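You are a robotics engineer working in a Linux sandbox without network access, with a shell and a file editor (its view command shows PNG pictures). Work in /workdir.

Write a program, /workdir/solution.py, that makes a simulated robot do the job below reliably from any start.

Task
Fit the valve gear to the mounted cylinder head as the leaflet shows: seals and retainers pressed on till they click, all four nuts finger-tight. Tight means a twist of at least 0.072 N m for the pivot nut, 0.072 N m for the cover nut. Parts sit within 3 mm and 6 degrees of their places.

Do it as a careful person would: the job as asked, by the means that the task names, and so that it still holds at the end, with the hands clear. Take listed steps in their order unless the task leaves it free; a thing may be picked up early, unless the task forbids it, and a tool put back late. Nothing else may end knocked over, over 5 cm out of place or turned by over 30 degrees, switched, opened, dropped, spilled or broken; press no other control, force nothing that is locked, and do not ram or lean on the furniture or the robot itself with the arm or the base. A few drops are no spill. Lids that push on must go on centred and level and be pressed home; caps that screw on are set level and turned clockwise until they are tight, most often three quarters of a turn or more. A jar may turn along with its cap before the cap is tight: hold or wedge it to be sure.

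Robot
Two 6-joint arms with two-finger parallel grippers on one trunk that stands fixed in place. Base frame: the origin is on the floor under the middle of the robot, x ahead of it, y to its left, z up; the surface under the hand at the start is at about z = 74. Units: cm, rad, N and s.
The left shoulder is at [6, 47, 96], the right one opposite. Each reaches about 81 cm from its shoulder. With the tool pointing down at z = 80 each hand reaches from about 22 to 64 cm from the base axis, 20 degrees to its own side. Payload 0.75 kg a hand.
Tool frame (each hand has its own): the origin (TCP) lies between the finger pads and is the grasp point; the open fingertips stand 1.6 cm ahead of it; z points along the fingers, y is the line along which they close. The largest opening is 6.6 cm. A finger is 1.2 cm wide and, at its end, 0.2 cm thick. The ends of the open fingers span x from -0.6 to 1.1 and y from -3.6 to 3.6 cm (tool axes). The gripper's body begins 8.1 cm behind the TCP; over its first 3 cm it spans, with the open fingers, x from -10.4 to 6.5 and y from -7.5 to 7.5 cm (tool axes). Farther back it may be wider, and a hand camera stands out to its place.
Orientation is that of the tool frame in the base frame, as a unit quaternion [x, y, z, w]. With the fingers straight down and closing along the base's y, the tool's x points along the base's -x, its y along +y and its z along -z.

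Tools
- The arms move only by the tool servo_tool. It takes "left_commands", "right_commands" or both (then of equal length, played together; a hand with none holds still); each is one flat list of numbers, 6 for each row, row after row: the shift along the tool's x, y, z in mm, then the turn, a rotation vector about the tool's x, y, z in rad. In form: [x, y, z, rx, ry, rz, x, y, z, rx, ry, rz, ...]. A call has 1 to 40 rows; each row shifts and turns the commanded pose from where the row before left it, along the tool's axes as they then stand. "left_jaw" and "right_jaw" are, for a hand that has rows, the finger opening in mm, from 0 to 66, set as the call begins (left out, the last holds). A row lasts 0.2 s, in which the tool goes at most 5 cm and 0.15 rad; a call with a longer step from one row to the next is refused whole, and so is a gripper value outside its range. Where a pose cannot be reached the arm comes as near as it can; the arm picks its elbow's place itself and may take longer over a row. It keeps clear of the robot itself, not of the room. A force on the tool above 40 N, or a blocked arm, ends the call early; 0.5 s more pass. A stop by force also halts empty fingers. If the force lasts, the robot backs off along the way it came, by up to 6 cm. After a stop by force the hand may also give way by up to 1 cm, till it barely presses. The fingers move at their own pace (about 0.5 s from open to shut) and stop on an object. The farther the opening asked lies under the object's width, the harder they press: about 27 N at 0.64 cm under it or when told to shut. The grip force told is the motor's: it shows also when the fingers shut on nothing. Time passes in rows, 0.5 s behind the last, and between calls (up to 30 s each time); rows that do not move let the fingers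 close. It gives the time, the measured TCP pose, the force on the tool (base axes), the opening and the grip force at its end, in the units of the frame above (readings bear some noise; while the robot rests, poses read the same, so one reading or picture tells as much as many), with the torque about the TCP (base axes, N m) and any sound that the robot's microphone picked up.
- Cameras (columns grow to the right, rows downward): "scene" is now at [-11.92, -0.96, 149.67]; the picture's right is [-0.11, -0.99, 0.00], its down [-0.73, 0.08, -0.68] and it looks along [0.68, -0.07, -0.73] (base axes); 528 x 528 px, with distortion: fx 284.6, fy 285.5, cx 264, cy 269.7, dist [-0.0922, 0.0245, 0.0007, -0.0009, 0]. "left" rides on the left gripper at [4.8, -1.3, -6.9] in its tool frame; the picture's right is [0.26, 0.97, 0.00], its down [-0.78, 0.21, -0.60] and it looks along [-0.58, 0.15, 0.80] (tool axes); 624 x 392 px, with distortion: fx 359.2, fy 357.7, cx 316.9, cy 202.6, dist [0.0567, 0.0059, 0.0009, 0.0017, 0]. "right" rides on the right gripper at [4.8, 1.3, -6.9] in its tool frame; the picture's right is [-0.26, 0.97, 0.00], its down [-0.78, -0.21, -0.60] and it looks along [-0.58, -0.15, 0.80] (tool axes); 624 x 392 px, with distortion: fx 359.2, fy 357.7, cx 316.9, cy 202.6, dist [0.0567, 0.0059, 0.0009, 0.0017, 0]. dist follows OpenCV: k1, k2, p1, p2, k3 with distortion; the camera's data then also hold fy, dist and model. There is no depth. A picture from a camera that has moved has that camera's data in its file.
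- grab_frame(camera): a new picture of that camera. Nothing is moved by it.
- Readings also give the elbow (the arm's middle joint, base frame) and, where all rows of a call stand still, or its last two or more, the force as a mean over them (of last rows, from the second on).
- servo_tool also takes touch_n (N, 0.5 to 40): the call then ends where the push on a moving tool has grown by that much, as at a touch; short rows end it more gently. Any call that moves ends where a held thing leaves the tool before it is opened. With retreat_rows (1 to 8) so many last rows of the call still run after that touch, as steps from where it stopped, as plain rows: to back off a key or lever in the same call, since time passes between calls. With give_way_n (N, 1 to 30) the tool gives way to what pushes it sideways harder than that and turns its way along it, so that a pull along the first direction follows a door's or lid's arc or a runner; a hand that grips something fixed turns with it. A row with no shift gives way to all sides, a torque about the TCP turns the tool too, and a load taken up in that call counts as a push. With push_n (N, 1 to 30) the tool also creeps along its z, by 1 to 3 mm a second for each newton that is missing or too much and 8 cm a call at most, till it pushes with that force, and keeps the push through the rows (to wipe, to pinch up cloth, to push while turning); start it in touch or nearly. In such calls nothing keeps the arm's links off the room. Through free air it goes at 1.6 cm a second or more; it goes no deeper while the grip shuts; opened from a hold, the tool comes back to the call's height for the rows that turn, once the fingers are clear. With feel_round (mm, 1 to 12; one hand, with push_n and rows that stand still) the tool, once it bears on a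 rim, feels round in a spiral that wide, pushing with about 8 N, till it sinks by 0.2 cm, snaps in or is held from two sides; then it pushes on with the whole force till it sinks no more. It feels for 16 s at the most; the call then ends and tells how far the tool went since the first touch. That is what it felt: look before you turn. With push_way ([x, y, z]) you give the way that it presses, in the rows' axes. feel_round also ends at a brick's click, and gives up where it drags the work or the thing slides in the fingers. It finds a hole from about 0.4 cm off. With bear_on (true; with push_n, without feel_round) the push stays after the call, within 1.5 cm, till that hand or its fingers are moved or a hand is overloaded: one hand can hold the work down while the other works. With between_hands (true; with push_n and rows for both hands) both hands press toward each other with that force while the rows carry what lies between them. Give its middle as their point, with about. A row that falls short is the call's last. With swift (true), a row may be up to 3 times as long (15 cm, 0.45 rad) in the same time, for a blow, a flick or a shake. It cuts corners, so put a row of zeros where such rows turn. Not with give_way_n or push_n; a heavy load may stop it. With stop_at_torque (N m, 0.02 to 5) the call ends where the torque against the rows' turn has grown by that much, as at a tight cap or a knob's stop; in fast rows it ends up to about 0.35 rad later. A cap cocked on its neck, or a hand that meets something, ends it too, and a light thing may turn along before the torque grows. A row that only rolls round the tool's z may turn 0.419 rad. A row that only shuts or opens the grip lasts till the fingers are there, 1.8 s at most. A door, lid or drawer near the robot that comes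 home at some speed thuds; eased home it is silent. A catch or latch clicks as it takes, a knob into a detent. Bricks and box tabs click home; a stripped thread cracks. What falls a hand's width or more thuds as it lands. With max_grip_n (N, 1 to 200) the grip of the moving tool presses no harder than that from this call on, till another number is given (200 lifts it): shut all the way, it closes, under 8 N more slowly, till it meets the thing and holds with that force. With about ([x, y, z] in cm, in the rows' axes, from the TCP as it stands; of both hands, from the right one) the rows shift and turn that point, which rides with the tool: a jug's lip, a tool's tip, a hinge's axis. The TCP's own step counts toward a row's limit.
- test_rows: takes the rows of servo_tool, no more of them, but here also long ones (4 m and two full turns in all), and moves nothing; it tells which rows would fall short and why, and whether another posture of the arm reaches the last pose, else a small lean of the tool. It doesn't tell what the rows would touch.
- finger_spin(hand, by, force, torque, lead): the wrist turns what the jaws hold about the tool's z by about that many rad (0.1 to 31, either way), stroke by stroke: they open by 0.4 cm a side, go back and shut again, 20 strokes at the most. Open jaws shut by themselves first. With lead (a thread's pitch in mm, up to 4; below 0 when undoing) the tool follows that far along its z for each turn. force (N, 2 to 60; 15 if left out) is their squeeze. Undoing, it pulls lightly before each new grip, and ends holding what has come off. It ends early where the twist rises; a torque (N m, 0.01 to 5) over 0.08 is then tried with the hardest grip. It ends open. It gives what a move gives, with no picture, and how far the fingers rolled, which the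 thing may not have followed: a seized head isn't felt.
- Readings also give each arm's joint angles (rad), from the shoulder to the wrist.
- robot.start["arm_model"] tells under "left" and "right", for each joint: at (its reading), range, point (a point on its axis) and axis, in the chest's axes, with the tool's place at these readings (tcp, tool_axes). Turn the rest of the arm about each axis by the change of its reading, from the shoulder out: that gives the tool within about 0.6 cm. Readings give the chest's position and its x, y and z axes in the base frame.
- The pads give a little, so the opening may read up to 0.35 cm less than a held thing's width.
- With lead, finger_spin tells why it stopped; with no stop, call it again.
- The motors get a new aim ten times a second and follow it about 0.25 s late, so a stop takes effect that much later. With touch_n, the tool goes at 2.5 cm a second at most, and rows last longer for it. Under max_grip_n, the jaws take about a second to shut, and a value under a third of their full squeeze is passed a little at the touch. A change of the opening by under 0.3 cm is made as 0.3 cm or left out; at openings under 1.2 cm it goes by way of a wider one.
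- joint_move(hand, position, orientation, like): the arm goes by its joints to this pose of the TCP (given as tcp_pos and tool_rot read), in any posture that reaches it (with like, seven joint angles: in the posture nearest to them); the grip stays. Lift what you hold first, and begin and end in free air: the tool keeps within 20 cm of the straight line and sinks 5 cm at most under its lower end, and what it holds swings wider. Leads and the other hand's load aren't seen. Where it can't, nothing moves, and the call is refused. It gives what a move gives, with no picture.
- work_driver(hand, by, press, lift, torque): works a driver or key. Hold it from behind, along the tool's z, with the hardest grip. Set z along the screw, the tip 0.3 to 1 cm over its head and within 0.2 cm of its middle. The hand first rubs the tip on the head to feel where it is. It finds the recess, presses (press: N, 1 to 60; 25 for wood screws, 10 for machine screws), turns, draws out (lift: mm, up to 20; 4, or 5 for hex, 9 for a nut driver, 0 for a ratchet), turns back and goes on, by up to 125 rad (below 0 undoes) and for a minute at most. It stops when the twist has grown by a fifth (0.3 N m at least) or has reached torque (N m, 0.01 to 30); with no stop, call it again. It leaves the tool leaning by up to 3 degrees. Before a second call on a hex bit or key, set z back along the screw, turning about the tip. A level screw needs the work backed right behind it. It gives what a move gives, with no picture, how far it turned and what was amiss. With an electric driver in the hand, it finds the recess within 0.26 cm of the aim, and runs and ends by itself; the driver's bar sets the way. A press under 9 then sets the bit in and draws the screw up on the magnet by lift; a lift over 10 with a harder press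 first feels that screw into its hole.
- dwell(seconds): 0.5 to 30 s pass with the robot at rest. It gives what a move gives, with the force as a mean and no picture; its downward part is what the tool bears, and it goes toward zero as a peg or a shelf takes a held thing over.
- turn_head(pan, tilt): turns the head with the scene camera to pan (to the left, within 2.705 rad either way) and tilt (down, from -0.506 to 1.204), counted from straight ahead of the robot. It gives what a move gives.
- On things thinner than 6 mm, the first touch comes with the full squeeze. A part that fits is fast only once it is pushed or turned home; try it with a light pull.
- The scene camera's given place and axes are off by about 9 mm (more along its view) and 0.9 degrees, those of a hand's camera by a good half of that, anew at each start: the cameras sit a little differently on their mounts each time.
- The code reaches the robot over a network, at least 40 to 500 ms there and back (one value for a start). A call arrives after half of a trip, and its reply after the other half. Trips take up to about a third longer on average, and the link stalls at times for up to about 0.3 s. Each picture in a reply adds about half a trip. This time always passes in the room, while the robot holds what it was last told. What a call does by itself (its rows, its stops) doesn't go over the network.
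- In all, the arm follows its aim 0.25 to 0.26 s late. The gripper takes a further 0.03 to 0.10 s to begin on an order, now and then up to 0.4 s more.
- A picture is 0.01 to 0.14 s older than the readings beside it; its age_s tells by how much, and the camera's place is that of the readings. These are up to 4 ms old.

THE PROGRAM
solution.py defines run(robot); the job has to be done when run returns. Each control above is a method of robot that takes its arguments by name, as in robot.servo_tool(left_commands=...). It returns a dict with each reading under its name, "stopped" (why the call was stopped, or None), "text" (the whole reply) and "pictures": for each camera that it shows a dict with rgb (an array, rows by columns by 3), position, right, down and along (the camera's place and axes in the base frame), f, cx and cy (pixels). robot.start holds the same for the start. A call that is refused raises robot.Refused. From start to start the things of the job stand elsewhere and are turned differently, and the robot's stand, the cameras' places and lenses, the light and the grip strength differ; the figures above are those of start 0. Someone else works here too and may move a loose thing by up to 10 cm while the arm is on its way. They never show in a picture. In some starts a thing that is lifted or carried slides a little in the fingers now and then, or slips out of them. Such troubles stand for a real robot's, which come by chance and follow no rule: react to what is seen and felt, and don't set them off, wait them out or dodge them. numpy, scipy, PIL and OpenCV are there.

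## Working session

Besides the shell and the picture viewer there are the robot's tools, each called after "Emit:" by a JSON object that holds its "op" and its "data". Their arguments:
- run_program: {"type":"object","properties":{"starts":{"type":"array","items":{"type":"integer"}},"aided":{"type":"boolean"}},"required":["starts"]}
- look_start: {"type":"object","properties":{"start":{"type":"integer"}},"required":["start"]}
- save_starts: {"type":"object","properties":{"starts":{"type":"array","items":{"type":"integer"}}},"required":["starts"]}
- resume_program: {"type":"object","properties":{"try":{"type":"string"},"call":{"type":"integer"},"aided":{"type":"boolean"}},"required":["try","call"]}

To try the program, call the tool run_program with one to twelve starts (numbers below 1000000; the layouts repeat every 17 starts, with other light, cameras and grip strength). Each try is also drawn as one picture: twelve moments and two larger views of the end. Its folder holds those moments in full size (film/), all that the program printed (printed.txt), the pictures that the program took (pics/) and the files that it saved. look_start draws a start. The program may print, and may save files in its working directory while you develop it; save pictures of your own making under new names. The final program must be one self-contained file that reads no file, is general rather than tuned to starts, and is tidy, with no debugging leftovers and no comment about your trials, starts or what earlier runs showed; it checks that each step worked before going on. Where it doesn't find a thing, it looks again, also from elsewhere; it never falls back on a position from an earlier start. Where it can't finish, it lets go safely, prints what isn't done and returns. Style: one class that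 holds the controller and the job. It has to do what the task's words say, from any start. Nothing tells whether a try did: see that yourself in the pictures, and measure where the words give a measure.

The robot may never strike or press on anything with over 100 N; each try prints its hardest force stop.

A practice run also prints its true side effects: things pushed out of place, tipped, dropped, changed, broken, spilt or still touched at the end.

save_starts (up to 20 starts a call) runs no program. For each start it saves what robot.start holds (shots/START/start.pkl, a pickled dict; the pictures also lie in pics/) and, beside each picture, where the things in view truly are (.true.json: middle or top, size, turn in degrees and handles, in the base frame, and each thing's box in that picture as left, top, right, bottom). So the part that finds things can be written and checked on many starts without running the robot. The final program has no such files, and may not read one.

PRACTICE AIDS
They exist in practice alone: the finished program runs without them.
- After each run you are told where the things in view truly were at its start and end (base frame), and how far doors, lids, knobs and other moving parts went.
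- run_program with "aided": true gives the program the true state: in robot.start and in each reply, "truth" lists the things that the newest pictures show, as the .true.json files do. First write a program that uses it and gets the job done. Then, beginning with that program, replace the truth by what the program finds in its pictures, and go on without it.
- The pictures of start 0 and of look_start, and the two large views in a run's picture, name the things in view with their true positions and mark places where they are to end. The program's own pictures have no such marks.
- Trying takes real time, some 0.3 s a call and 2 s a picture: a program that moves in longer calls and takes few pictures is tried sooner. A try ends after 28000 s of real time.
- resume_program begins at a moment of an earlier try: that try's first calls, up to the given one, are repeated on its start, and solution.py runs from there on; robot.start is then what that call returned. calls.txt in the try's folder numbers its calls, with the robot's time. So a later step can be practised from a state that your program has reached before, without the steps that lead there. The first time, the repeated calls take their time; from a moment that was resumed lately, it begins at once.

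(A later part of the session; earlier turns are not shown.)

Emit:
{"op": "run_program", "data": {"starts": [51,36,37,39,43,44,47,50], "aided": true}}

```text
start 51: the program ran to its end; ended at 2380 s after 1253 calls; force stops 2, the hardest at 42 N; side effects: none; picture: runs/028_start51/film.png
truly, at the start (base frame, cm): valve spring middle [29.8, 29.0, 75.5], turned 35.0 degrees; push rod middle [35.5, 21.0, 79.8], turned -90.0 degrees; rocker arm middle [25.1, -30.4, 74.5], turned 128.0 degrees; valve spring middle [39.3, -17.7, 75.5], turned -2.0 degrees; push rod middle [35.5, 17.0, 79.8], turned -90.0 degrees; rocker arm middle [32.1, -10.5, 74.5], turned -69.0 degrees; guide plate middle [33.0, -32.7, 74.8], turned 180.0 degrees; cork gasket middle [47.6, -26.9, 74.6], turned -92.0 degrees; rocker cover middle [45.6, 18.9, 77.5], turned 89.0 degrees; stem seal middle [36.9, 26.8, 74.4], turned 13.0 degrees; spring retainer middle [30.5, 2.7, 74.4], turned -173.0 degrees; spring retainer middle [24.7, -36.7, 74.4], turned -62.0 degrees; pivot nut middle [51.6, 8.1, 74.6], turned 44.0 degrees; pivot nut middle [30.3, 20.6, 74.6], turned -176.0 degrees; cover nut middle [55.9, -16.1, 74.5], turned -88.0 degrees; cover nut middle [40.4, 7.4, 74.5], turned 50.0 degrees
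truly, at the end (base frame, cm): valve spring middle [42.8, -0.8, 83.9], turned -141.0 degrees; valve spring middle [42.8, -5.2, 83.9], turned 165.0 degrees; cork gasket middle [44.5, -2.9, 85.6], turned -84.0 degrees; rocker cover middle [45.0, -3.0, 90.4], turned -90.0 degrees; cover nut middle [40.4, 7.4, 74.5], turned 50.0 degrees; steel plate middle [32.5, 50.0, 74.9], turned -90.0 degrees; valve gear leaflet middle [71.3, 3.8, 87.3], turned -93.0 degrees; bronze bush middle [33.5, 40.0, 74.6], turned -90.0 degrees; thrust washer middle [40.5, 40.0, 74.9], turned -90.0 degrees; steel plate middle [32.5, 63.5, 74.9], turned -90.0 degrees; clutch hub middle [48.5, 48.8, 76.1], turned -90.0 degrees; clutch basket middle [48.5, 63.5, 75.7], turned -90.0 degrees
the retainer is no longer where it was; trying again
the cover is no longer where it was; trying again
the cover lies otherwise than it seemed from afar; trying again
the cover is no longer where it was; trying again

start 36: the program ran to its end; ended at 1548 s after 718 calls; force stops 0; side effects: none; picture: runs/028_start36/film.png
truly, at the start (base frame, cm): valve spring middle [42.4, 9.1, 75.5], turned -89.0 degrees; push rod middle [45.5, 26.0, 79.8], turned -90.0 degrees; rocker arm middle [37.8, 4.5, 74.5], turned -4.0 degrees; valve spring middle [41.9, -7.3, 75.5], turned 105.0 degrees; push rod middle [45.5, 22.0, 79.8], turned -90.0 degrees; rocker arm middle [51.4, -30.7, 74.5], turned -79.0 degrees; guide plate middle [41.8, -31.5, 74.8], turned 102.0 degrees; cork gasket middle [57.5, -20.3, 74.8], turned -90.0 degrees; rocker cover middle [55.2, 30.9, 77.5], turned 113.0 degrees; stem seal middle [44.3, 14.4, 74.4], turned -127.0 degrees; stem seal middle [45.9,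 -23.6, 74.4], turned -63.0 degrees; spring retainer middle [45.8, -17.8, 74.4], turned 3.0 degrees; spring retainer middle [50.0, 16.3, 74.4], turned -53.0 degrees; pivot nut middle [34.1, 22.8, 74.6], turned -113.0 degrees; pivot nut middle [55.4, 14.8, 74.6], turned -173.0 degrees; cover nut middle [36.0, 15.6, 74.5], turned -117.0 degrees
truly, at the end (base frame, cm): valve spring middle [52.8, 4.2, 83.9], turned 167.0 degrees; rocker arm middle [55.5, 4.2, 86.7], turned -89.0 degrees; valve spring middle [52.8, -0.2, 83.9], turned -172.0 degrees; rocker arm middle [55.5, -0.2, 86.7], turned -90.0 degrees; guide plate middle [56.6, 2.0, 84.2], turned -90.0 degrees; cork gasket middle [57.5, -20.3, 74.8], turned -90.0 degrees; rocker cover middle [55.2, 30.9, 77.5], turned 113.0 degrees; spring retainer middle [52.8, -0.2, 85.6], turned 114.0 degrees; spring retainer middle [52.8, 4.2, 85.6], turned 86.0 degrees; pivot nut middle [60.4, 19.5, 74.6], turned -174.0 degrees; cover nut middle [36.0, 15.6, 74.5], turned -117.0 degrees; valve gear leaflet middle [83.3, 7.3, 87.3], turned -78.0 degrees; thrust washer middle [50.5, 45.0, 74.9], turned -90.0 degrees; bronze bush middle [43.5, 45.0, 74.6], turned -90.0 degrees; orange banded socket middle [36.3, -50.5, 75.5], turned -90.0 degrees; green banded socket middle [36.3, -56.1, 75.5], turned -90.0 degrees
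the pivot nut is no longer where it was; trying again
the pivot nut is no longer where it was; trying again
the pivot nut is no longer where it was; trying again
the pivot nut is no longer where it was; trying again
the pivot nut is no longer where it was; trying again
the pivot nut is no longer where it was; trying again
the pivot nut is no longer where it was; trying again

start 37: the program ran to its end; ended at 2635 s after 1365 calls; force stops 2, the hardest at 43 N; side effects: none; picture: runs/028_start37/film.png
truly, at the start (base frame, cm): valve spring middle [42.1, 21.4, 75.5], turned 133.0 degrees; push rod middle [45.5, 31.0, 79.8], turned -90.0 degrees; rocker arm middle [42.9, -8.7, 74.5], turned -100.0 degrees; valve spring middle [50.3, 24.3, 75.5], turned 180.0 degrees; push rod middle [45.5, 27.0, 79.8], turned -90.0 degrees; rocker arm middle [34.6, -14.0, 74.5], turned 160.0 degrees; guide plate middle [45.1, -17.8, 74.8], turned -97.0 degrees; cork gasket middle [57.9, -8.9, 74.6], turned -88.0 degrees; rocker cover middle [60.5, 37.1, 77.5], turned 82.0 degrees; stem seal middle [62.9, 21.1, 74.4], turned -48.0 degrees; stem seal middle [37.0, -0.1, 74.4], turned -59.0 degrees; spring retainer middle [45.1, -3.5, 74.4], turned -38.0 degrees; spring retainer middle [34.9, 4.9, 74.4], turned -174.0 degrees; pivot nut middle [53.4, 16.1, 74.6], turned -165.0 degrees; pivot nut middle [35.3, -21.7, 74.6], turned 163.0 degrees; cover nut middle [58.6, 21.1, 74.5], turned -6.0 degrees
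truly, at the end (base frame, cm): rocker cover middle [55.2, 7.1, 87.1], turned -90.0 degrees; cover nut middle [55.1, 1.3, 89.6], turned -90.0 degrees; orange banded socket middle [36.3, -45.5, 75.5], turned -90.0 degrees; green banded socket middle [36.3, -51.1, 75.5], turned -90.0 degrees; pink banded socket middle [41.7, -48.3, 75.5], turned -90.0 degrees; black banded socket middle [36.3, -56.7, 75.5], turned -90.0 degrees; yellow banded socket middle [41.7, -53.9, 75.5], turned -90.0 degrees; bronze bush middle [43.5, 50.0, 74.6], turned -90.0 degrees; white banded socket middle [41.7, -59.5, 75.5], turned -90.0 degrees; steel plate middle [42.5, 60.0, 74.9], turned -90.0 degrees; thrust washer middle [50.5, 50.0, 74.9], turned -90.0 degrees
the seal is no longer where it was; trying again
a pose is out of reach; trying again
the fingers missed the rocker; trying again
the rocker lies otherwise than it seemed from afar; trying again
the fingers missed the rocker; trying again

start 39: the program ran to its end; ended at 1802 s after 814 calls; force stops 0; side effects: none; picture: runs/028_start39/film.png
truly, at the start (base frame, cm): valve spring middle [36.0, -7.3, 75.5], turned -175.0 degrees; push rod middle [35.5, 16.0, 79.8], turned -90.0 degrees; rocker arm middle [30.0, -2.5, 74.5], turned -83.0 degrees; valve spring middle [33.2, -17.7, 75.5], turned -102.0 degrees; push rod middle [35.5, 12.0, 79.8], turned -90.0 degrees; rocker arm middle [38.0, -39.2, 74.5], turned 59.0 degrees; guide plate middle [34.8, -25.9, 74.8], turned 20.0 degrees; cork gasket middle [54.2, -30.1, 74.6], turned -79.0 degrees; rocker cover middle [51.0, 21.9, 77.5], turned 98.0 degrees; stem seal middle [55.9, -17.9, 74.4], turned 151.0 degrees; stem seal middle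 [42.0, 3.8, 74.4], turned 114.0 degrees; spring retainer middle [42.5, -17.4, 74.4], turned 98.0 degrees; spring retainer middle [40.8, 10.6, 74.4], turned 61.0 degrees; pivot nut middle [37.6, -0.5, 74.6], turned -116.0 degrees; pivot nut middle [47.7, 1.5, 74.6], turned -92.0 degrees; cover nut middle [30.4, -8.6, 74.5], turned -5.0 degrees
truly, at the end (base frame, cm): valve spring middle [42.8, -5.8, 83.9], turned -154.0 degrees; rocker arm middle [45.5, -5.8, 86.7], turned -90.0 degrees; valve spring middle [42.8, -10.3, 83.9], turned 11.0 degrees; push rod middle [47.9, -10.1, 81.0], turned -8.0 degrees; rocker arm middle [45.5, -10.2, 86.7], turned -86.0 degrees; guide plate middle [46.6, -7.9, 84.2], turned -90.0 degrees; cork gasket middle [45.1, -7.9, 83.5], turned 90.0 degrees; rocker cover middle [58.0, -11.3, 77.5], turned 124.0 degrees; spring retainer middle [42.8, -10.2, 85.6], turned -22.0 degrees; spring retainer middle [42.8, -5.8, 85.6], turned -159.0 degrees; pivot nut middle [45.5, -10.2, 87.6], turned -95.0 degrees; pivot nut middle [45.5, -5.8, 87.6], turned -96.0 degrees; cover nut middle [30.4, -8.6, 74.5], turned -5.0 degrees; cover nut middle [30.8, 7.8, 74.5], turned 26.0 degrees; valve gear leaflet middle [75.2, -13.0, 87.3], turned -87.0 degrees; steel plate middle [32.5, 45.0, 74.9], turned -90.0 degrees
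the gasket has left the fingers; trying again
the gasket has left the fingers; trying again
the fingers missed the gasket; trying again
the gasket has left the fingers; trying again
the cover does not show between the fingers; trying again
the cover has left the fingers; trying again
the cover is nowhere to be seen; trying again

start 43: the program ran to its end; ended at 3262 s after 1468 calls; force stops 0; side effects: none; picture: runs/028_start43/film.png
truly, at the start (base frame, cm): valve spring middle [58.4, 25.1, 75.5], turned -152.0 degrees; push rod middle [45.5, 21.0, 79.8], turned -90.0 degrees; rocker arm middle [47.4, -18.2, 74.5], turned -61.0 degrees; valve spring middle [46.5, -6.0, 75.5], turned 61.0 degrees; push rod middle [45.5, 17.0, 79.8], turned -90.0 degrees; rocker arm middle [35.4, -18.7, 74.5], turned -147.0 degrees; guide plate middle [47.1, -37.1, 74.8], turned 7.0 degrees; cork gasket middle [58.6, -20.8, 74.6], turned -95.0 degrees; rocker cover middle [62.2, 10.8, 77.5], turned 21.0 degrees; stem seal middle [62.2, 20.9, 74.4], turned 103.0 degrees; stem seal middle [42.0, 4.2, 74.4], turned -93.0 degrees; spring retainer middle [57.5, 31.7, 74.4], turned -67.0 degrees; spring retainer middle [49.8, -26.1, 74.4], turned 98.0 degrees; pivot nut middle [67.6, -17.3, 74.6], turned -28.0 degrees; pivot nut middle [46.4, -13.1, 74.6], turned -161.0 degrees; cover nut middle [39.0, 13.5, 74.5], turned 66.0 degrees
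truly, at the end (base frame, cm): rocker cover middle [55.1, -3.0, 87.1], turned -90.0 degrees; cover nut middle [55.1, -8.7, 89.6], turned 38.0 degrees; orange banded socket middle [36.3, -55.5, 75.5], turned -90.0 degrees; steel plate middle [42.5, 50.0, 74.9], turned -90.0 degrees; bronze bush middle [43.5, 40.0, 74.6], turned -90.0 degrees; green banded socket middle [36.3, -61.1, 75.5], turned -90.0 degrees; pink banded socket middle [41.7, -58.3, 75.5], turned -90.0 degrees; black banded socket middle [36.3, -66.7, 75.5], turned -90.0 degrees; yellow banded socket middle [41.7, -63.9, 75.5], turned -90.0 degrees; thrust washer middle [50.5, 40.0, 74.9], turned -90.0 degrees; steel plate middle [42.5, 63.5, 74.9], turned -90.0 degrees; white banded socket middle [41.7, -69.5, 75.5], turned -90.0 degrees
the plate does not go on; trying again
the pivot nut lies otherwise than it seemed from afar; trying again
the cover is no longer where it was; trying again

start 44: the program ran to its end; ended at 2901 s after 1722 calls; force stops 0; side effects: none; picture: runs/028_start44/film.png
truly, at the start (base frame, cm): valve spring middle [37.7, -5.7, 75.5], turned 37.0 degrees; push rod middle [45.5, 16.0, 79.8], turned -90.0 degrees; rocker arm middle [39.2, 4.8, 74.5], turned 101.0 degrees; valve spring middle [49.0, -17.4, 75.5], turned 57.0 degrees; push rod middle [45.5, 12.0, 79.8], turned -90.0 degrees; rocker arm middle [38.1, -31.8, 74.5], turned 106.0 degrees; guide plate middle [51.2, -42.0, 74.8], turned -106.0 degrees; cork gasket middle [58.3, -27.9, 74.9], turned -91.0 degrees; rocker cover middle [64.4, 15.8, 77.5], turned -7.0 degrees; stem seal middle [41.4, -1.0, 74.4], turned -6.0 degrees; stem seal middle [51.1, 3.8, 74.4], turned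 -166.0 degrees; spring retainer middle [41.7, -21.1, 74.4], turned -85.0 degrees; spring retainer middle [49.9, -24.2, 74.4], turned -87.0 degrees; pivot nut middle [54.1, 13.7, 74.6], turned 7.0 degrees; pivot nut middle [50.5, -30.9, 74.6], turned -28.0 degrees; cover nut middle [41.1, 22.2, 74.5], turned -3.0 degrees
truly, at the end (base frame, cm): valve spring middle [52.8, -5.8, 83.9], turned 147.0 degrees; valve spring middle [52.8, -10.2, 83.9], turned 16.0 degrees; cork gasket middle [53.0, -8.2, 84.9], turned -81.0 degrees; rocker cover middle [55.0, -8.1, 90.4], turned -90.0 degrees; cover nut middle [41.1, 22.2, 74.5], turned -3.0 degrees; valve gear leaflet middle [79.6, -19.8, 87.3], turned -84.0 degrees; steel plate middle [42.5, 45.0, 74.9], turned -90.0 degrees; bronze bush middle [43.5, 35.0, 74.6], turned -90.0 degrees; steel plate middle [42.5, 58.5, 74.9], turned -90.0 degrees; thrust washer middle [50.5, 35.0, 74.9], turned -90.0 degrees
the fingers keep missing the pivot nut; trying again
the gasket lies otherwise than it seemed from afar; trying again

start 47: the program ran to its end; ended at 896 s after 430 calls; force stops 0; side effects: none; picture: runs/028_start47/film.png
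truly, at the start (base frame, cm): valve spring middle [36.3, 4.8, 75.5], turned -177.0 degrees; push rod middle [40.5, 31.0, 79.8], turned -90.0 degrees; rocker arm middle [62.6, -16.7, 74.5], turned 6.0 degrees; valve spring middle [49.5, -1.7, 75.5], turned -79.0 degrees; push rod middle [40.5, 27.0, 79.8], turned -90.0 degrees; rocker arm middle [37.4, -27.8, 74.5], turned 175.0 degrees; guide plate middle [33.8, -6.0, 74.8], turned -93.0 degrees; cork gasket middle [53.5, -12.4, 74.9], turned -92.0 degrees; rocker cover middle [55.2, 21.6, 77.5], turned -173.0 degrees; stem seal middle [54.3, -2.6, 74.4], turned -68.0 degrees; spring retainer middle [40.1, -1.5, 74.4], turned -5.0 degrees; spring retainer middle [35.7, 10.8, 74.4], turned 2.0 degrees; pivot nut middle [34.1, 18.0, 74.6], turned -108.0 degrees; pivot nut middle [34.6, 29.3, 74.6], turned 127.0 degrees; cover nut middle [41.4, -5.7, 74.5], turned 28.0 degrees; cover nut middle [45.5, -18.0, 74.5], turned 176.0 degrees
truly, at the end (base frame, cm): rocker arm middle [29.6, -7.3, 74.9], turned 67.0 degrees; rocker arm middle [37.4, -27.8, 74.5], turned 175.0 degrees; guide plate middle [51.6, 7.0, 84.2], turned -90.0 degrees; cork gasket middle [53.5, -12.4, 74.9], turned -92.0 degrees; rocker cover middle [55.2, 21.6, 77.5], turned -173.0 degrees; pivot nut middle [34.1, 18.0, 74.6], turned -108.0 degrees; pivot nut middle [34.6, 29.3, 74.6], turned 127.0 degrees; cover nut middle [41.4, -5.7, 74.5], turned 28.0 degrees; cover nut middle [45.5, -18.0, 74.5], turned 176.0 degrees; orange banded socket middle [31.3, -45.5, 75.5], turned -90.0 degrees; green banded socket middle [31.3, -51.1, 75.5], turned -90.0 degrees; pink banded socket middle [36.7, -48.3, 75.5], turned -90.0 degrees; black banded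 socket middle [31.3, -56.7, 75.5], turned -90.0 degrees; yellow banded socket middle [36.7, -53.9, 75.5], turned -90.0 degrees; white banded socket middle [36.7, -59.5, 75.5], turned -90.0 degrees; call-out tray middle [54.5, -57.0, 75.4], turned -90.0 degrees
the rocker has left the fingers; trying again
the rocker is no longer where it was; trying again
the rocker is no longer where it was; trying again
the rocker is no longer where it was; trying again
the rocker is no longer where it was; trying again
the rocker is no longer where it was; trying again
the rocker is no longer where it was; trying again

start 50: the program ran to its end; ended at 3293 s after 1428 calls; force stops 0; side effects: none; picture: runs/028_start50/film.png
truly, at the start (base frame, cm): valve spring middle [41.9, 0.5, 75.5], turned -28.0 degrees; push rod middle [45.5, 21.0, 79.8], turned -90.0 degrees; rocker arm middle [38.3, 10.9, 74.5], turned 111.0 degrees; valve spring middle [42.9, -7.1, 75.5], turned -98.0 degrees; push rod middle [45.5, 17.0, 79.8], turned -90.0 degrees; rocker arm middle [51.6, 8.1, 74.5], turned 87.0 degrees; guide plate middle [37.5, -18.2, 74.8], turned -120.0 degrees; cork gasket middle [58.1, -25.2, 74.6], turned -92.0 degrees; rocker cover middle [59.3, 17.0, 77.5], turned 13.0 degrees; stem seal middle [40.7, 28.5, 74.4], turned -76.0 degrees; stem seal middle [48.3, -7.8, 74.4], turned -90.0 degrees; spring retainer middle [40.8, -38.7, 74.4], turned 116.0 degrees; spring retainer middle [31.6, -8.6, 74.4], turned 114.0 degrees; pivot nut middle [49.8, 28.9, 74.6], turned -113.0 degrees; cover nut middle [44.0, -20.8, 74.5], turned -101.0 degrees; cover nut middle [47.5, -28.3, 74.5], turned -54.0 degrees
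truly, at the end (base frame, cm): cork gasket middle [55.0, -3.0, 83.5], turned -90.0 degrees; rocker cover middle [55.0, -3.0, 87.1], turned -90.0 degrees; cover nut middle [55.1, 2.7, 89.6], turned -30.0 degrees; orange banded socket middle [36.3, -55.5, 75.5], turned -90.0 degrees; steel plate middle [42.5, 50.0, 74.9], turned -90.0 degrees; bronze bush middle [43.5, 40.0, 74.6], turned -90.0 degrees; green banded socket middle [36.3, -61.1, 75.5], turned -90.0 degrees; pink banded socket middle [41.7, -58.3, 75.5], turned -90.0 degrees; black banded socket middle [36.3, -66.7, 75.5], turned -90.0 degrees; thrust washer middle [50.5, 40.0, 74.9], turned -90.0 degrees; yellow banded socket middle [41.7, -63.9, 75.5], turned -90.0 degrees; steel plate middle [42.5, 63.5, 74.9], turned -90.0 degrees; white banded socket middle [41.7, -69.5, 75.5], turned -90.0 degrees
a pose is out of reach; trying again
the fingers keep missing the pivot nut; trying again
```

```bash
cd /workdir/runs; for s in 51 44; do echo "=== $s"; awk '/CHECKPOINT 13/{p=1} /CHECKPOINT 14/{p=0} p' 028_start$s/log.txt | grep -v '!!' | cut -c1-190 | head -60; done
```

```text
=== 51
1498 #696 CHECKPOINT 13 call 696
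1498 #696 PLAN gasket [ 46.71 -26.82] right t0 A c1.3 at[-4.7  0. ] h-92>-90 
1513 #698   v126 gasket score 0.80 len 231 sur 0.8 mm [0.2 0.3 1. ] deg [ 0.3 -0.2 -0.2]
1513 #698   v126 sticks score 0.86 len 125 sur 1.7 mm [ 0.2 -0.5  0.8] deg [ 0.  -0.8  0.2]
1516 #700   v127 gasket score 0.90 len 124 sur 1.2 mm [-0.3 -0.2 -0.7] deg [-0.7 -0.  -0.1]
1516 #700   v127 sticks score 0.87 len 93 sur 2.5 mm [-0.2  0.4  0.7] deg [-0.1 -1.  -0.1]
1520 #703 gripped gasket 0.61 6.4
1525 #706   v128 gasket score 0.92 len 57 sur 0.9 mm [-0.2  0.  -0.6] deg [-0.7  0.4  0.1]
1525 #706   v128 head score 0.87 len 224 sur 0.8 mm [-0.5  0.2  0.3] deg [0.  0.2 0.1]
1527 #708   v129 gasket score 0.94 len 57 sur 0.6 mm [-0.  -0.  -0.7] deg [-0.3  0.5  0.1]
1527 #708   v129 head score 0.85 len 221 sur 0.4 mm [0.1 0.2 0.3] deg [ 0.   0.1 -0. ]
1531 #712     over 16.00 mm [-0.5 -1.1] z 16.15 deg [-0.2 -0.  -0.2] F [-2. -3.  0.] w 0.61
1533 #715   v130 gasket score 0.92 len 57 sur 0.7 mm [-0.   0.5 -0.4] deg [1.  0.4 0.3]
1533 #715   v130 head score 0.85 len 155 sur 0.7 mm [-0.4  0.2  0.2] deg [-0.1  0.2  0. ]
1533 #715     past mm [-1.  -0.8] z 15.28 deg [0.5 0.4 0.4] F [-1. -2.  2.] w 0.61 TRUE [ 0.  -0.1 15.9] yaw 0 tilt 5
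1536 #716     down mm [-0.8 -1.2] z 14.38 deg [-0.  -0.2  0. ] F [2. 2. 3.] w 0.61
1538 #717     down mm [-0.2 -1.1] z 13.45 deg [-0.1 -0.3  0. ] F [3. 2. 4.] w 0.65
1540 #718     down mm [ 1.2 -2.6] z 12.57 deg [-0.1 -0.4 -0. ] F [3. 2. 3.] w 0.65
1541 #719     down mm [ 2.1 -3.9] z 11.53 deg [-0.4 -0.3  0.8] F [ 3. -0.  4.] w 0.61
1543 #720     down mm [ 2.6 -3.4] z 11.08 deg [-0.1 -0.4 -0. ] F [-2. -6.  6.] w 0.68
1545 #721     down mm [ 2.2 -2. ] z 10.68 deg [ 0.1 -0.3 -0.1] F [-1. -5.  6.] w 0.68
1547 #722     down mm [ 2.3 -2.1] z 10.66 deg [-0.  -0.4 -0. ] F [-4. -9.  5.] w 0.68
1554 #726   v131 head score 0.76 len 406 sur 0.8 mm [-0.6 -0.1  0.3] deg [-0.1  0.3 -0.2]
1554 #726 INSPECT v131 gasket score 0.53 sure 0.58 len 290 seat 0.58 other 0.48 [-0.08  0.    9.26] yaw 1 tilt 1 True TRUE [-0.6  0.  11.4] yaw 7 tilt 23
1554 #726 DONE gasket TRUE [-0.6  0.  11.4] yaw 7 tilt 23
=== 44
1841 #1003 CHECKPOINT 13 call 1003
1841 #1003 PLAN gasket [ 58.07 -28.18] right t10 A c5.1 at[-4.7  2.3] h-90>90 
1855 #1005   v125 gasket score 0.89 len 212 sur 1.1 mm [-1.3  1.9  1.8] deg [ 0.1  1.7 -0.2]
1855 #1005   v125 head score 0.00 len 0 sur 0.0 mm [0. 0. 0.] deg [0. 0. 0.]
1855 #1005   v125 cover nut score 0.00 len 0 sur 0.0 mm [0. 0. 0.] deg [0. 0. 0.]
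1855 #1005   v125 sticks score 0.78 len 163 sur 2.6 mm [ 1.1 -9.2 -1.6] deg [ 0.   0.7 -0.3]
1855 #1005 TROUBLE the gasket lies otherwise than it seemed from afar
1855 #1005 CHECKPOINT t02 call 1005
1857 #1006 PLAN gasket [ 57.95 -27.99] right t10 B c3.0 at[-4.7  0. ] h90>90 
1868 #1008   v126 gasket score 0.91 len 164 sur 0.7 mm [-0.4  0.   0.6] deg [ 0.1  0.1 -0.2]
1868 #1008   v126 head score 0.00 len 0 sur 0.0 mm [0. 0. 0.] deg [0. 0. 0.]
1868 #1008   v126 cover nut score 0.00 len 0 sur 0.0 mm [0. 0. 0.] deg [0. 0. 0.]
1868 #1008   v126 sticks score 0.90 len 145 sur 1.2 mm [-0.4 -0.6 -0.3] deg [ 0.1 -0.4 -0.3]
1870 #1010   v127 gasket score 0.91 len 59 sur 1.6 mm [-0.5 -0.4 -0.8] deg [-0.5 -0.3 -0. ]
1870 #1010   v127 sticks score 0.86 len 51 sur 1.5 mm [-0.5  0.   0.5] deg [ 0.  -0.5 -0.2]
1877 #1016 gripped gasket 0.59 8.0
1882 #1019   v128 gasket score 0.85 len 33 sur 1.4 mm [-0.3  0.5 -0.7] deg [-2.3  0.2  0.6]
1882 #1019   v128 head score 0.89 len 131 sur 0.5 mm [ 0.2 -0.2  0.2] deg [ 0.1  0.1 -0. ]
1883 #1021   v129 gasket score 0.87 len 33 sur 0.6 mm [-0.1  0.1 -0.6] deg [-1.   0.4  0.1]
1883 #1021   v129 head score 0.89 len 130 sur 0.4 mm [-0.  -0.2  0.2] deg [ 0.1  0.1 -0.1]
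1888 #1025     over 16.00 mm [-1.2 -0.5] z 16.1 deg [-0.1  0.3 -0. ] F [ 0.  0. -3.] w 0.59
1890 #1028   v130 gasket score 0.87 len 33 sur 0.7 mm [ 0.1 -0.4 -0.2] deg [ 0.1  0.5 -0.4]
1890 #1028   v130 head score 0.78 len 87 sur 1.0 mm [-0.4  0.   0.5] deg [0.  0.3 0.2]
1890 #1028     past mm [-0.6 -0.4] z 15.14 deg [ 0.   0.3 -0.7] F [-2. -0.  1.] w 0.59 TRUE [ 0.  -0.1 16.1] yaw -1 tilt 8
1892 #1029     down mm [-1.9 -0.7] z 13.66 deg [-0.2  0.6  0.1] F [0. 1. 2.] w 0.59
1894 #1030     down mm [-1.5 -1.6] z 12.17 deg [-0.4  0.5  0. ] F [1. 1. 3.] w 0.55
1896 #1031     down mm [-2.4 -2. ] z 10.57 deg [-0.6  0.8 -0. ] F [ 1. -0.  2.] w 0.55
1903 #1035   v131 head score 0.71 len 410 sur 1.0 mm [-0.6  0.2 -0.1] deg [ 0.1  0.4 -0.1]
1903 #1035 INSPECT v131 gasket score 0.59 sure 0.64 len 276 seat 0.64 other 0.48 [-0.02 -0.03  9.23] yaw 0 tilt 1 True TRUE [-1.9 -0.5 10.7] yaw 8 tilt 34
1903 #1035 DONE gasket TRUE [-1.9 -0.5 10.7] yaw 8 tilt 34
```

```bash
cd /workdir; cat dev/mont.py; python dev/mont.py /tmp/m.jpg 2 0.8 0 runs/028_start51/v129.jpg runs/028_start51/v130.jpg runs/028_start51/v131.jpg runs/028_start44/v130.jpg
```

```text
import sys,cv2,numpy as np,os
# usage: mont.py out cols scale rot files...
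out,cols,sc,rot=sys.argv[1],int(sys.argv[2]),float(sys.argv[3]),int(sys.argv[4])
ims=[]
for f in sys.argv[5:]:
    im=cv2.imread(f)
    if rot: im=im[::-1,::-1].copy()
    im=cv2.resize(im,None,fx=sc,fy=sc,interpolation=cv2.INTER_CUBIC if sc>1 else cv2.INTER_AREA)
    cv2.putText(im,os.path.basename(f)[:-4],(5,15),0,.5,(0,255,255),1); ims.append(im)
H=max(i.shape[0] for i in ims);W=max(i.shape[1] for i in ims)
ims=[cv2.copyMakeBorder(i,0,H-i.shape[0],0,W-i.shape[1],0) for i in ims]
while len(ims)%cols: ims.append(ims[0]*0)
cv2.imwrite(out,np.vstack([np.hstack(ims[i:i+cols]) for i in range(0,len(ims),cols)]))
```

View /tmp/m.jpg

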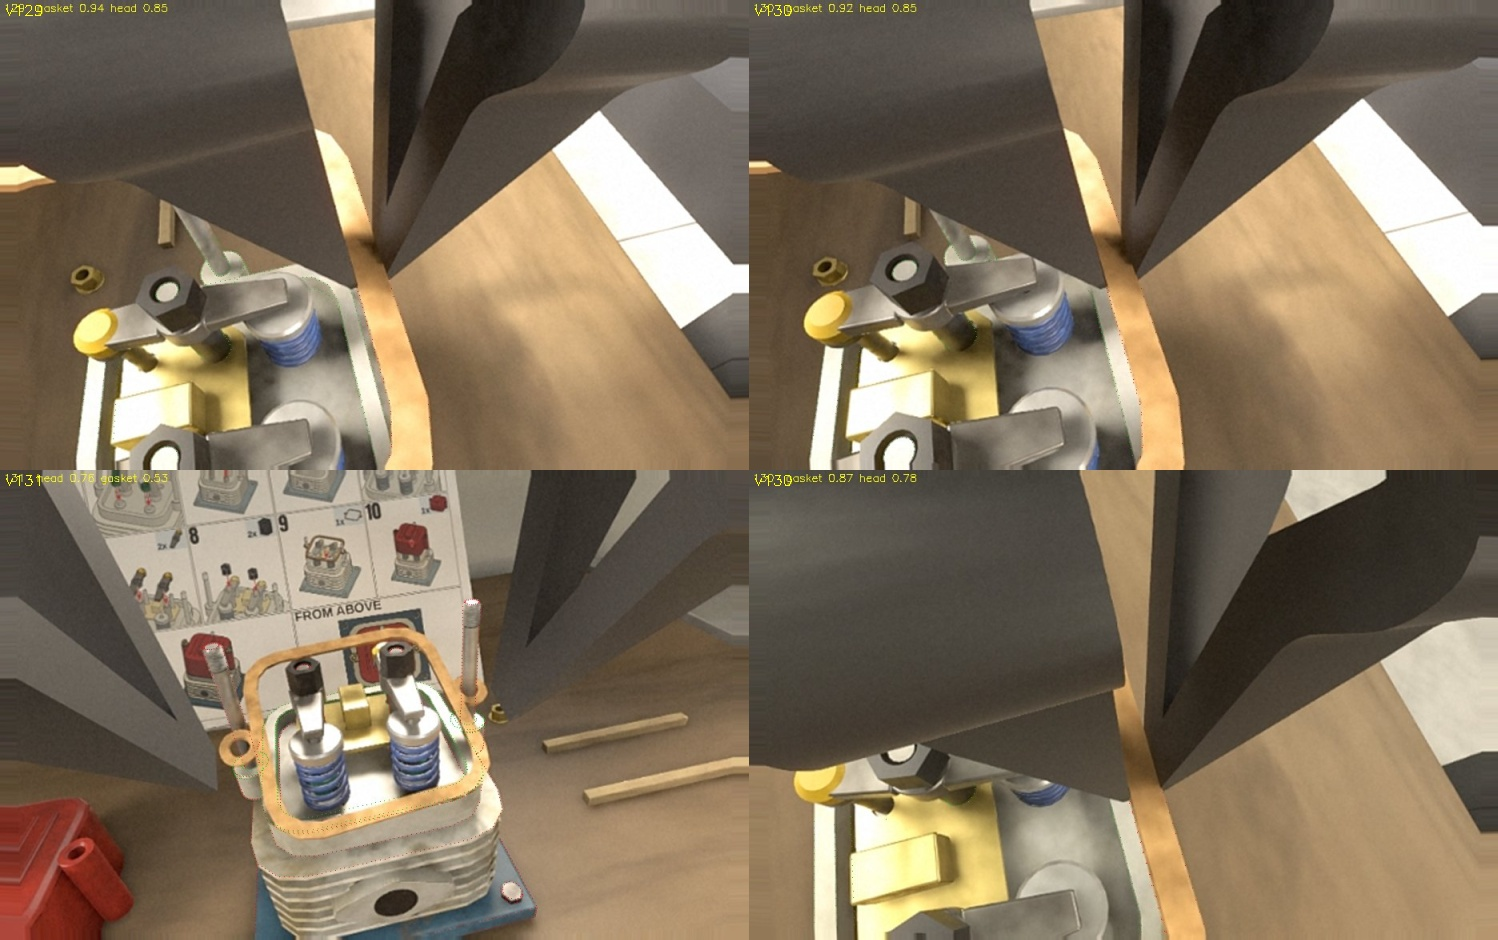

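```bash
cd /workdir/runs; echo "=== 39"; awk '/CHECKPOINT 13/{p=1} p' 028_start39/log.txt | grep -v -e ' head score' -e 'sticks score' -e explored| cut -c1-175 | head -95
```

```text
=== 39
1410 #651 CHECKPOINT 13 call 651
1410 #651 PLAN gasket [ 54.13 -30.61] right t0 A c1.2 at[-4.7  0. ] h100>-90 
1428 #653   v113 gasket score 0.82 len 237 sur 0.9 mm [-0.1 -0.2 -0.8] deg [ 0.4  5.6 -0.1]
1430 #655   v114 gasket score 0.88 len 153 sur 1.0 mm [ 0.1  0.7 -0.7] deg [0.2 0.4 0.1]
1434 #658 gripped gasket 0.82 0.0
1436 #659 TROUBLE the gasket has left the fingers
1436 #659 CHECKPOINT t01 call 659
1442 #663    finds [('gasket', np.float64(1.01)), ('sticks', np.float64(1.0))]
1442 #663 PLAN gasket [ 54.1  -30.61] right t0 B c1.2 at[-4.7  0. ] h-80>90 
1457 #665   v116 gasket score 0.82 len 238 sur 0.9 mm [ 0.3 -0.3 -0.9] deg [ 0.4  5.7 -0.1]
1460 #667   v117 gasket score 0.89 len 149 sur 0.9 mm [ 0.1  0.6 -0.7] deg [0.3 0.4 0.2]
1465 #671 gripped gasket 1.06 0.1
1466 #672 TROUBLE the gasket has left the fingers
1466 #672 CHECKPOINT t02 call 672
1476 #676    finds [('gasket', np.float64(1.02)), ('sticks', np.float64(0.85))]
1476 #676 PLAN gasket [ 54.13 -30.63] right t0 B c1.2 at[-4.7  0. ] h-80>90 
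1495 #678   v119 gasket score 0.81 len 241 sur 0.9 mm [-0.  -0.  -0.8] deg [0.4 5.7 0.3]
1498 #680   v120 gasket score 0.89 len 162 sur 0.7 mm [ 0.1  0.4 -0.6] deg [ 0.1  0.4 -0. ]
1503 #684 gripped gasket 1.12 0.1
1504 #685 TROUBLE the fingers missed the gasket
1504 #685 CHECKPOINT t03 call 685
1508 #687 PLAN gasket [ 54.13 -30.61] right t0 A c1.7 at[-2.3 -4.8] h10>180 
1528 #689   v121 gasket score 0.83 len 394 sur 0.2 mm [ 1.7  0.2 -0.4] deg [ 0.2 -0.6  0.1]
1530 #691   v122 gasket score 0.81 len 253 sur 0.4 mm [ 0.1 -0.2 -0. ] deg [-0.2 -0.1 -0.1]
1536 #696 gripped gasket 0.92 0.0
1538 #697 TROUBLE the gasket has left the fingers
1538 #697 CHECKPOINT t04 call 697
1547 #701    finds [('gasket', np.float64(1.0)), ('sticks', np.float64(0.98))]
1547 #701 PLAN gasket [ 53.81 -30.81] right t0 A c1.2 at[-4.7  0. ] h93>-90 
1563 #703   v124 gasket score 0.84 len 237 sur 0.8 mm [-0.2 -0.2 -1.9] deg [ 3.9  2.4 -0. ]
1566 #705   v125 gasket score 0.90 len 152 sur 0.8 mm [ 0.4  0.3 -0.5] deg [0.3 0.2 0.1]
1570 #709 gripped gasket 0.99 0.1
1579 #712   v126 gasket score 0.82 len 67 sur 0.6 mm [-0.2  0.1 -0.3] deg [-0.4  0.2  0.2]
1581 #714   v127 gasket score 0.81 len 66 sur 0.3 mm [ 0.   0.1 -0.1] deg [-0.5  0.2  0.1]
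1584 #717     over 16.00 mm [-0.6 -0.6] z 16.15 deg [-0.1  0.1  0. ] F [-7. -7. -2.] w 0.59
1587 #720   v128 gasket score 0.89 len 67 sur 0.4 mm [-0.1 -0.1 -0.3] deg [-0.5  0.3  0.1]
1587 #720     past mm [0.3 0.2] z 15.53 deg [-0.3 -0.  -0. ] F [-0. -2.  2.] w 0.59 TRUE [ 0.1  0.  15.7] yaw 180 tilt 1
1589 #721     down mm [ 0.6 -0.6] z 14.51 deg [-0.1  0.2  0.2] F [-1.  0.  2.] w 0.59
1591 #722     down mm [ 0.5 -0.3] z 13.34 deg [0.2 0.1 0.2] F [2. 2. 3.] w 0.59
1593 #723     down mm [ 0.  -0.7] z 12.35 deg [ 0.3 -0.   0.2] F [2. 2. 3.] w 0.59
1595 #724     down mm [ 0.4 -0.8] z 11.32 deg [ 0.1 -0.3  0.4] F [1. 1. 2.] w 0.59
1596 #725     down mm [-0.5 -0.8] z 10.27 deg [ 0.3 -0.1  0.3] F [2. 1. 2.] w 0.59
1598 #726     down mm [-0.5 -0.5] z 9.81 deg [0.1 0.1 0.3] F [-6. -6.  0.] w 0.59
1605 #730 INSPECT v129 gasket score 0.75 sure 0.80 len 289 seat 0.80 other 0.47 [-0.05 -0.04  9.33] yaw 0 tilt 0 True TRUE [0.1 0.  9.4] yaw 180 tilt 0
1605 #730 DONE gasket TRUE [0.1 0.  9.4] yaw 180 tilt 0
1605 #730 CHECKPOINT 14 call 730
1605 #730 PLAN cover [51.3  21.37] left t0 A c7.3 at[0. 0.] h-172>-45 STAGE [47.02 20.09]
1616 #733   v130 cover score 0.64 len 359 sur 1.2 mm [-0.4 -0.9 -0.7] deg [ 0.  -0.5  0.1]
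1616 #733   v130 stand score 0.40 len 158 sur 3.3 mm [ 1.7 -0.1  4.4] deg [ 0.6 -1.4  0.5]
1618 #735   v131 cover score 0.60 len 375 sur 0.8 mm [-0.4 -0.1 -0.1] deg [-0.2  0.2  0.1]
1624 #740 gripped cover 2.15 32.8
1630 #743   v132 cover score 0.54 len 363 sur 1.3 mm [ 0.   0.2 -0.8] deg [ 0.3  0.4 -0.1]
1630 #743   v132 cover score 0.53 len 365 sur 0.7 mm [ 0.9 -0.7 -0.2] deg [-0.9 -0.8 -0.2]
1637 #747 PLAN cover [47.02 20.09] left t30 B c4.8 at[0.  5.8] h-135>-90 
1642 #749   v133 cover score 0.72 len 199 sur 0.8 mm [ 1.4  0.4 -1. ] deg [ 0.3 -0.   0.2]
1642 #749   v133 stand score 0.00 len 0 sur 0.0 mm [0. 0. 0.] deg [0. 0. 0.]
1644 #751   v134 cover score 0.68 len 218 sur 0.8 mm [-0.3  0.1 -0.7] deg [ 0.1 -0.1 -0.2]
1649 #755 gripped cover 1.72 32.6
1654 #758   v135 cover score 0.30 len 200 sur 2.6 mm [ 1.3 -3.9  3. ] deg [-2.4 -0.2  0.8]
1654 #758   v135 cover score 0.34 len 203 sur 3.2 mm [-0.1 -5.7 -9.7] deg [-0.8 -0.1 -0.7]
1654 #758   v135 cover score 0.30 len 204 sur 3.0 mm [-2.4 -9.1  8.3] deg [-1.9 -0.3 -2.3]
1654 #758 TROUBLE the cover does not show between the fingers
1654 #758 CHECKPOINT t05 call 758
1658 #761   v136 cover score 0.31 len 197 sur 2.1 mm [ 0.8 -2.   0.7] deg [-0.5  0.2  0.6]
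1658 #761   v136 cover score 0.32 len 191 sur 5.0 mm [-2.2 -3.  23.6] deg [-5.  -0.7 -2.1]
1658 #761   v136 cover score 0.30 len 197 sur 5.7 mm [ 6.4 -5.9  0.6] deg [-2.2 -0.3  5.4]
1658 #762   !! servo_tool ['heard: thud', 'stopped in row 5 (left hand): the held thing left the tool; the commanded pose is now the measured one']
1661 #762 TROUBLE the cover has left the fingers
1661 #762 CHECKPOINT t06 call 762
1672 #766    finds [('sticks', np.float64(0.97)), ('cover nut', np.float64(0.91))]
1674 #768    finds [('cover nut', np.float64(0.89))]
1676 #770    finds [('cover nut', np.float64(0.87))]
1679 #772    finds [('cover nut', np.float64(1.02)), ('cover nut', np.float64(0.85))]
1691 #775    finds [('sticks', np.float64(0.84))]
1699 #777    finds [('sticks', np.float64(0.88)), ('cover nut', np.float64(0.93))]
1704 #779    finds [('sticks', np.float64(0.76)), ('cover nut', np.float64(0.8))]
1716 #782    finds [('cover nut', np.float64(1.0))]
1724 #784    finds [('cover nut', np.float64(0.98)), ('cover nut', np.float64(0.65))]
1727 #786    finds [('cover nut', np.float64(0.92))]
1732 #788    finds [('sticks', np.float64(0.85))]
1736 #790    finds [('cover nut', np.float64(1.02))]
1741 #792    finds [('cover nut', np.float64(1.02))]
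1752 #795    finds [('cover nut', np.float64(0.91))]
1762 #798    finds []
1766 #800    finds [('cover nut', np.float64(0.87))]
1770 #802    finds [('cover nut', np.float64(0.96))]
1780 #805    finds [('sticks', np.float64(0.62))]
1783 #807    finds [('sticks', np.float64(0.7))]
1794 #810    finds [('sticks', np.float64(0.98))]
1799 #812    finds [('cover nut', np.float64(0.9))]
1802 #814    finds []
1802 #814 TROUBLE the cover is nowhere to be seen
1802 #814 CHECKPOINT t07 call 814
1802 #814 FAILED Traceback (most recent call last):
  File "<string>", line 96, in main
```

```bash
cd /workdir/runs; echo "=== 36"; grep -n -B12 -A12 -m1 TROUBLE 028_start36/log.txt | cut -c1-170; echo "=== 47";  grep -B7 -A14 -m1 TROUBLE 028_start47/log.txt | cut -c1-170
```

```text
=== 36
365-1339 #633    stroke 30 [1.37 1.37] 13.05 0.0 [-6.2 -8.7 -1.4]
366-1396 #658    stroke 35 [1.37 1.51] 13.05 0.0 [-0.4 -0.1 -2.2]
367-1409 #665    stroke 36 [1.51 1.51 1.44 1.33 1.33] 13.05 0.0 [ 0.1  0.6 -0.4]
368-1423 #673    stroke 37 [1.37 1.48 1.51 1.44 1.33] 13.05 0.0 [-3.8 -5.3 -1.4]
369-1428 #677   v117 head score 0.81 len 431 sur 1.3 mm [ 0.2 -0.6  0.2] deg [ 0.   0.6 -0.1]
370-1428 #677 INSPECT v117 pivot nut score 0.84 sure 0.89 len 40 seat 0.89 other 0.52 [ 0.38  2.18 12.96] yaw -73 tilt 1 True TRUE [ 0.5  2.2 13. ] yaw 107 tilt 0
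371-1428 #677 DONE pivot nut TRUE [ 0.5  2.2 13. ] yaw 107 tilt 0
372-1428 #677 CHECKPOINT 12 call 677
373-1428 #677 PLAN pivot nut [55.1  14.73] left t10 B c5.5 at[0. 0.] h-84>135 STAGE [37.03  8.66]
374-1440 #680   v118 pivot nut score 0.85 len 58 sur 1.7 mm [-1.   1.  -1.8] deg [2.2 1.4 0.5]
375-1440 #680   v118 head score 0.00 len 0 sur 0.0 mm [0. 0. 0.] deg [0. 0. 0.]
376-1443 #682   v119 pivot nut score 0.06 len 80 sur 0.6 mm [ 0.2 -0.  -0.9] deg [ 0.4 -0.2  0.2]
377:1443 #682 TROUBLE the pivot nut is no longer where it was
378-1443 #682 CHECKPOINT t01 call 682
379-1455 #686   v120 head score 0.62 len 341 sur 0.7 mm [ 0.  -0.3  0.2] deg [ 0.2  0.1 -0.2]
380-1455 #686    finds [('pivot nut', np.float64(1.03))]
381-1455 #686 explored left 81.48 {}
382-1455 #686 PLAN pivot nut [60.02 19.4 ] left t35 A c3.2 at[0. 0.] h40>-10 
383-1464 #688   v121 pivot nut score 0.06 len 49 sur 3.5 mm [-10.8  32.    3.3] deg [-0.3 -0.1  4. ]
384-1464 #688 TROUBLE the pivot nut is no longer where it was
385-1464 #688 CHECKPOINT t02 call 688
386-1474 #692   v122 head score 0.60 len 130 sur 1.6 mm [0.9 0.  0.4] deg [-0.9 -0.2 -0.1]
387-1474 #692    finds [('cover', np.float64(0.68)), ('pivot nut', np.float64(0.98))]
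388-1474 #692 explored left 76.92 {}
389-1474 #692 PLAN pivot nut [60.04 19.44] left t35 A c3.2 at[0. 0.] h34>-10 
=== 47
763 #375   v94 rocker score 0.65 len 219 sur 2.7 mm [ 0.5 -0.5  0.2] deg [-3.4  2.3  2.6]
763 #375   v94 rocker score 0.66 len 217 sur 2.7 mm [ 0.4 -0.5  0.2] deg [-3.5  2.3  2.6]
770 #379 PLAN rocker [29.67 -7.82] left t10 B c0.7 at[0. 0.] h-120>0 
778 #382   v95 rocker score 0.69 len 143 sur 2.4 mm [-0.5 -0.1 -3.4] deg [-0.1  0.9  0.7]
780 #384   v96 rocker score 0.61 len 240 sur 2.7 mm [ 0.8 -0.  -1.7] deg [ 0.9  0.2 -0.9]
787 #390 gripped rocker 1.6 24.9
787 #391   !! servo_tool ['stopped in row 5 (left hand): the held thing left the tool; the commanded pose is now the measured one']
789 #391 TROUBLE the rocker has left the fingers
789 #391 CHECKPOINT t01 call 391
801 #396   v97 head score 0.83 len 104 sur 0.6 mm [-0.6 -0.2  0.2] deg [ 0.1  0.1 -0.1]
801 #396    finds [('rocker', np.float64(0.96)), ('cover nut', np.float64(1.01)), ('cover nut', np.float64(1.0)), ('rocker', np.float64(0.74))]
801 #396 explored left 55.06 {}
801 #396 PLAN rocker [28.73 -7.25] left t10 B c0.7 at[0. 0.] h-108>0 
811 #398   v98 rocker score 0.37 len 143 sur 0.7 mm [-1.6 -0.4  0.8] deg [0.5 0.  1.1]
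811 #398 TROUBLE the rocker is no longer where it was
811 #398 CHECKPOINT t02 call 398
820 #401   v99 head score 0.78 len 183 sur 1.6 mm [-0.7 -0.8  1.1] deg [-0.4 -0.7 -0.1]
820 #401    finds [('cover nut', np.float64(1.06)), ('rocker', np.float64(0.95)), ('cover nut', np.float64(0.96)), ('rocker', np.float64(0.77))]
820 #401 explored left 53.03 {}
820 #401 PLAN rocker [28.55 -7.37] left t10 B c0.7 at[0. 0.] h-112>0 
830 #403   v100 rocker score 0.43 len 165 sur 1.1 mm [-0.1  3.9 -1.4] deg [ 0.   0.5 -4.1]
830 #403 TROUBLE the rocker is no longer where it was
```

```bash
cd /workdir; r=runs/028_start; python dev/mont.py /tmp/m.jpg 3 0.55 0 ${r}36/v118.jpg ${r}36/v119.jpg ${r}36/v121.jpg ${r}47/v094.jpg ${r}47/v096.jpg ${r}47/v098.jpg ${r}39/v134.jpg ${r}39/v135.jpg ${r}39/v136.jpg; sed -n 355,372p ${r}47/log.txt >/dev/null; grep -B16 -m1 'v94' ${r}47/log.txt | cut -c1-150 | head -18
```

```text
722 #353   v90 head score 0.76 len 442 sur 0.8 mm [ 0.2  0.4 -0.1] deg [ 0.2 -0.2  0.1]
722 #353     past mm [-1.9  0. ] z 7.3 deg [-0.7  0.4  0.2] F [-3.  3.  1.] w 0.48 TRUE [ 2.8 -2.1  7.3] yaw 116 tilt 1
724 #354     down mm [-1.4  0.8] z 6.09 deg [ 0.1  0.4 -0. ] F [ 3. -2.  3.] w 0.48
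726 #355     down mm [-0.7  0.4] z 4.91 deg [ 0.2  0.2 -0.2] F [ 2. -1.  2.] w 0.48
728 #356     down mm [-0.7  1.1] z 3.56 deg [ 0.2  0.3 -0.1] F [ 2. -1.  3.] w 0.48
730 #357     down mm [-1.6  0.6] z 2.2 deg [ 0.2  0.1 -0.1] F [ 3. -2.  1.] w 0.48
737 #361   v91 head score 0.76 len 526 sur 0.9 mm [-0.1  0.6 -0.2] deg [ 0.2 -0.1  0.1]
737 #361 INSPECT v91 rod score 0.79 sure 0.84 len 18 seat 0.84 other 0.71 [ 2.8  -2.21  1.5 ] yaw -110 tilt 0 True TRUE [ 2.9 -2.2  1.6] yaw 116 tilt 
737 #361 DONE rod TRUE [ 2.9 -2.2  1.6] yaw 116 tilt 0
737 #361 CHECKPOINT 09 call 361
737 #361 PLAN rocker [ 62.01 -16.59] right t25 B skew c6.7 at[-1.6  0. ] h96>-120 STAGE [29.67 -7.82]
746 #364   v92 rocker score 0.77 len 157 sur 0.4 mm [-0.8 -1.2 -0.5] deg [-0.2  0.3 -0.2]
746 #364   v92 gasket score 0.79 len 220 sur 1.2 mm [-1.  -0.2 -1.3] deg [0.2 0.4 0.1]
746 #364   v92 sticks score 0.81 len 227 sur 3.9 mm [-1.8  2.6 -2.9] deg [ 0.4  1.8 -0. ]
749 #366   v93 rocker score 0.70 len 227 sur 1.5 mm [ 0.2  0.4 -1.3] deg [ 0.1  0.6 -0.1]
755 #372 gripped rocker 1.2 25.4
763 #375   v94 rocker score 0.65 len 219 sur 3.1 mm [ 0.5 -0.5  0.3] deg [-3.2  1.9  2.7]
```

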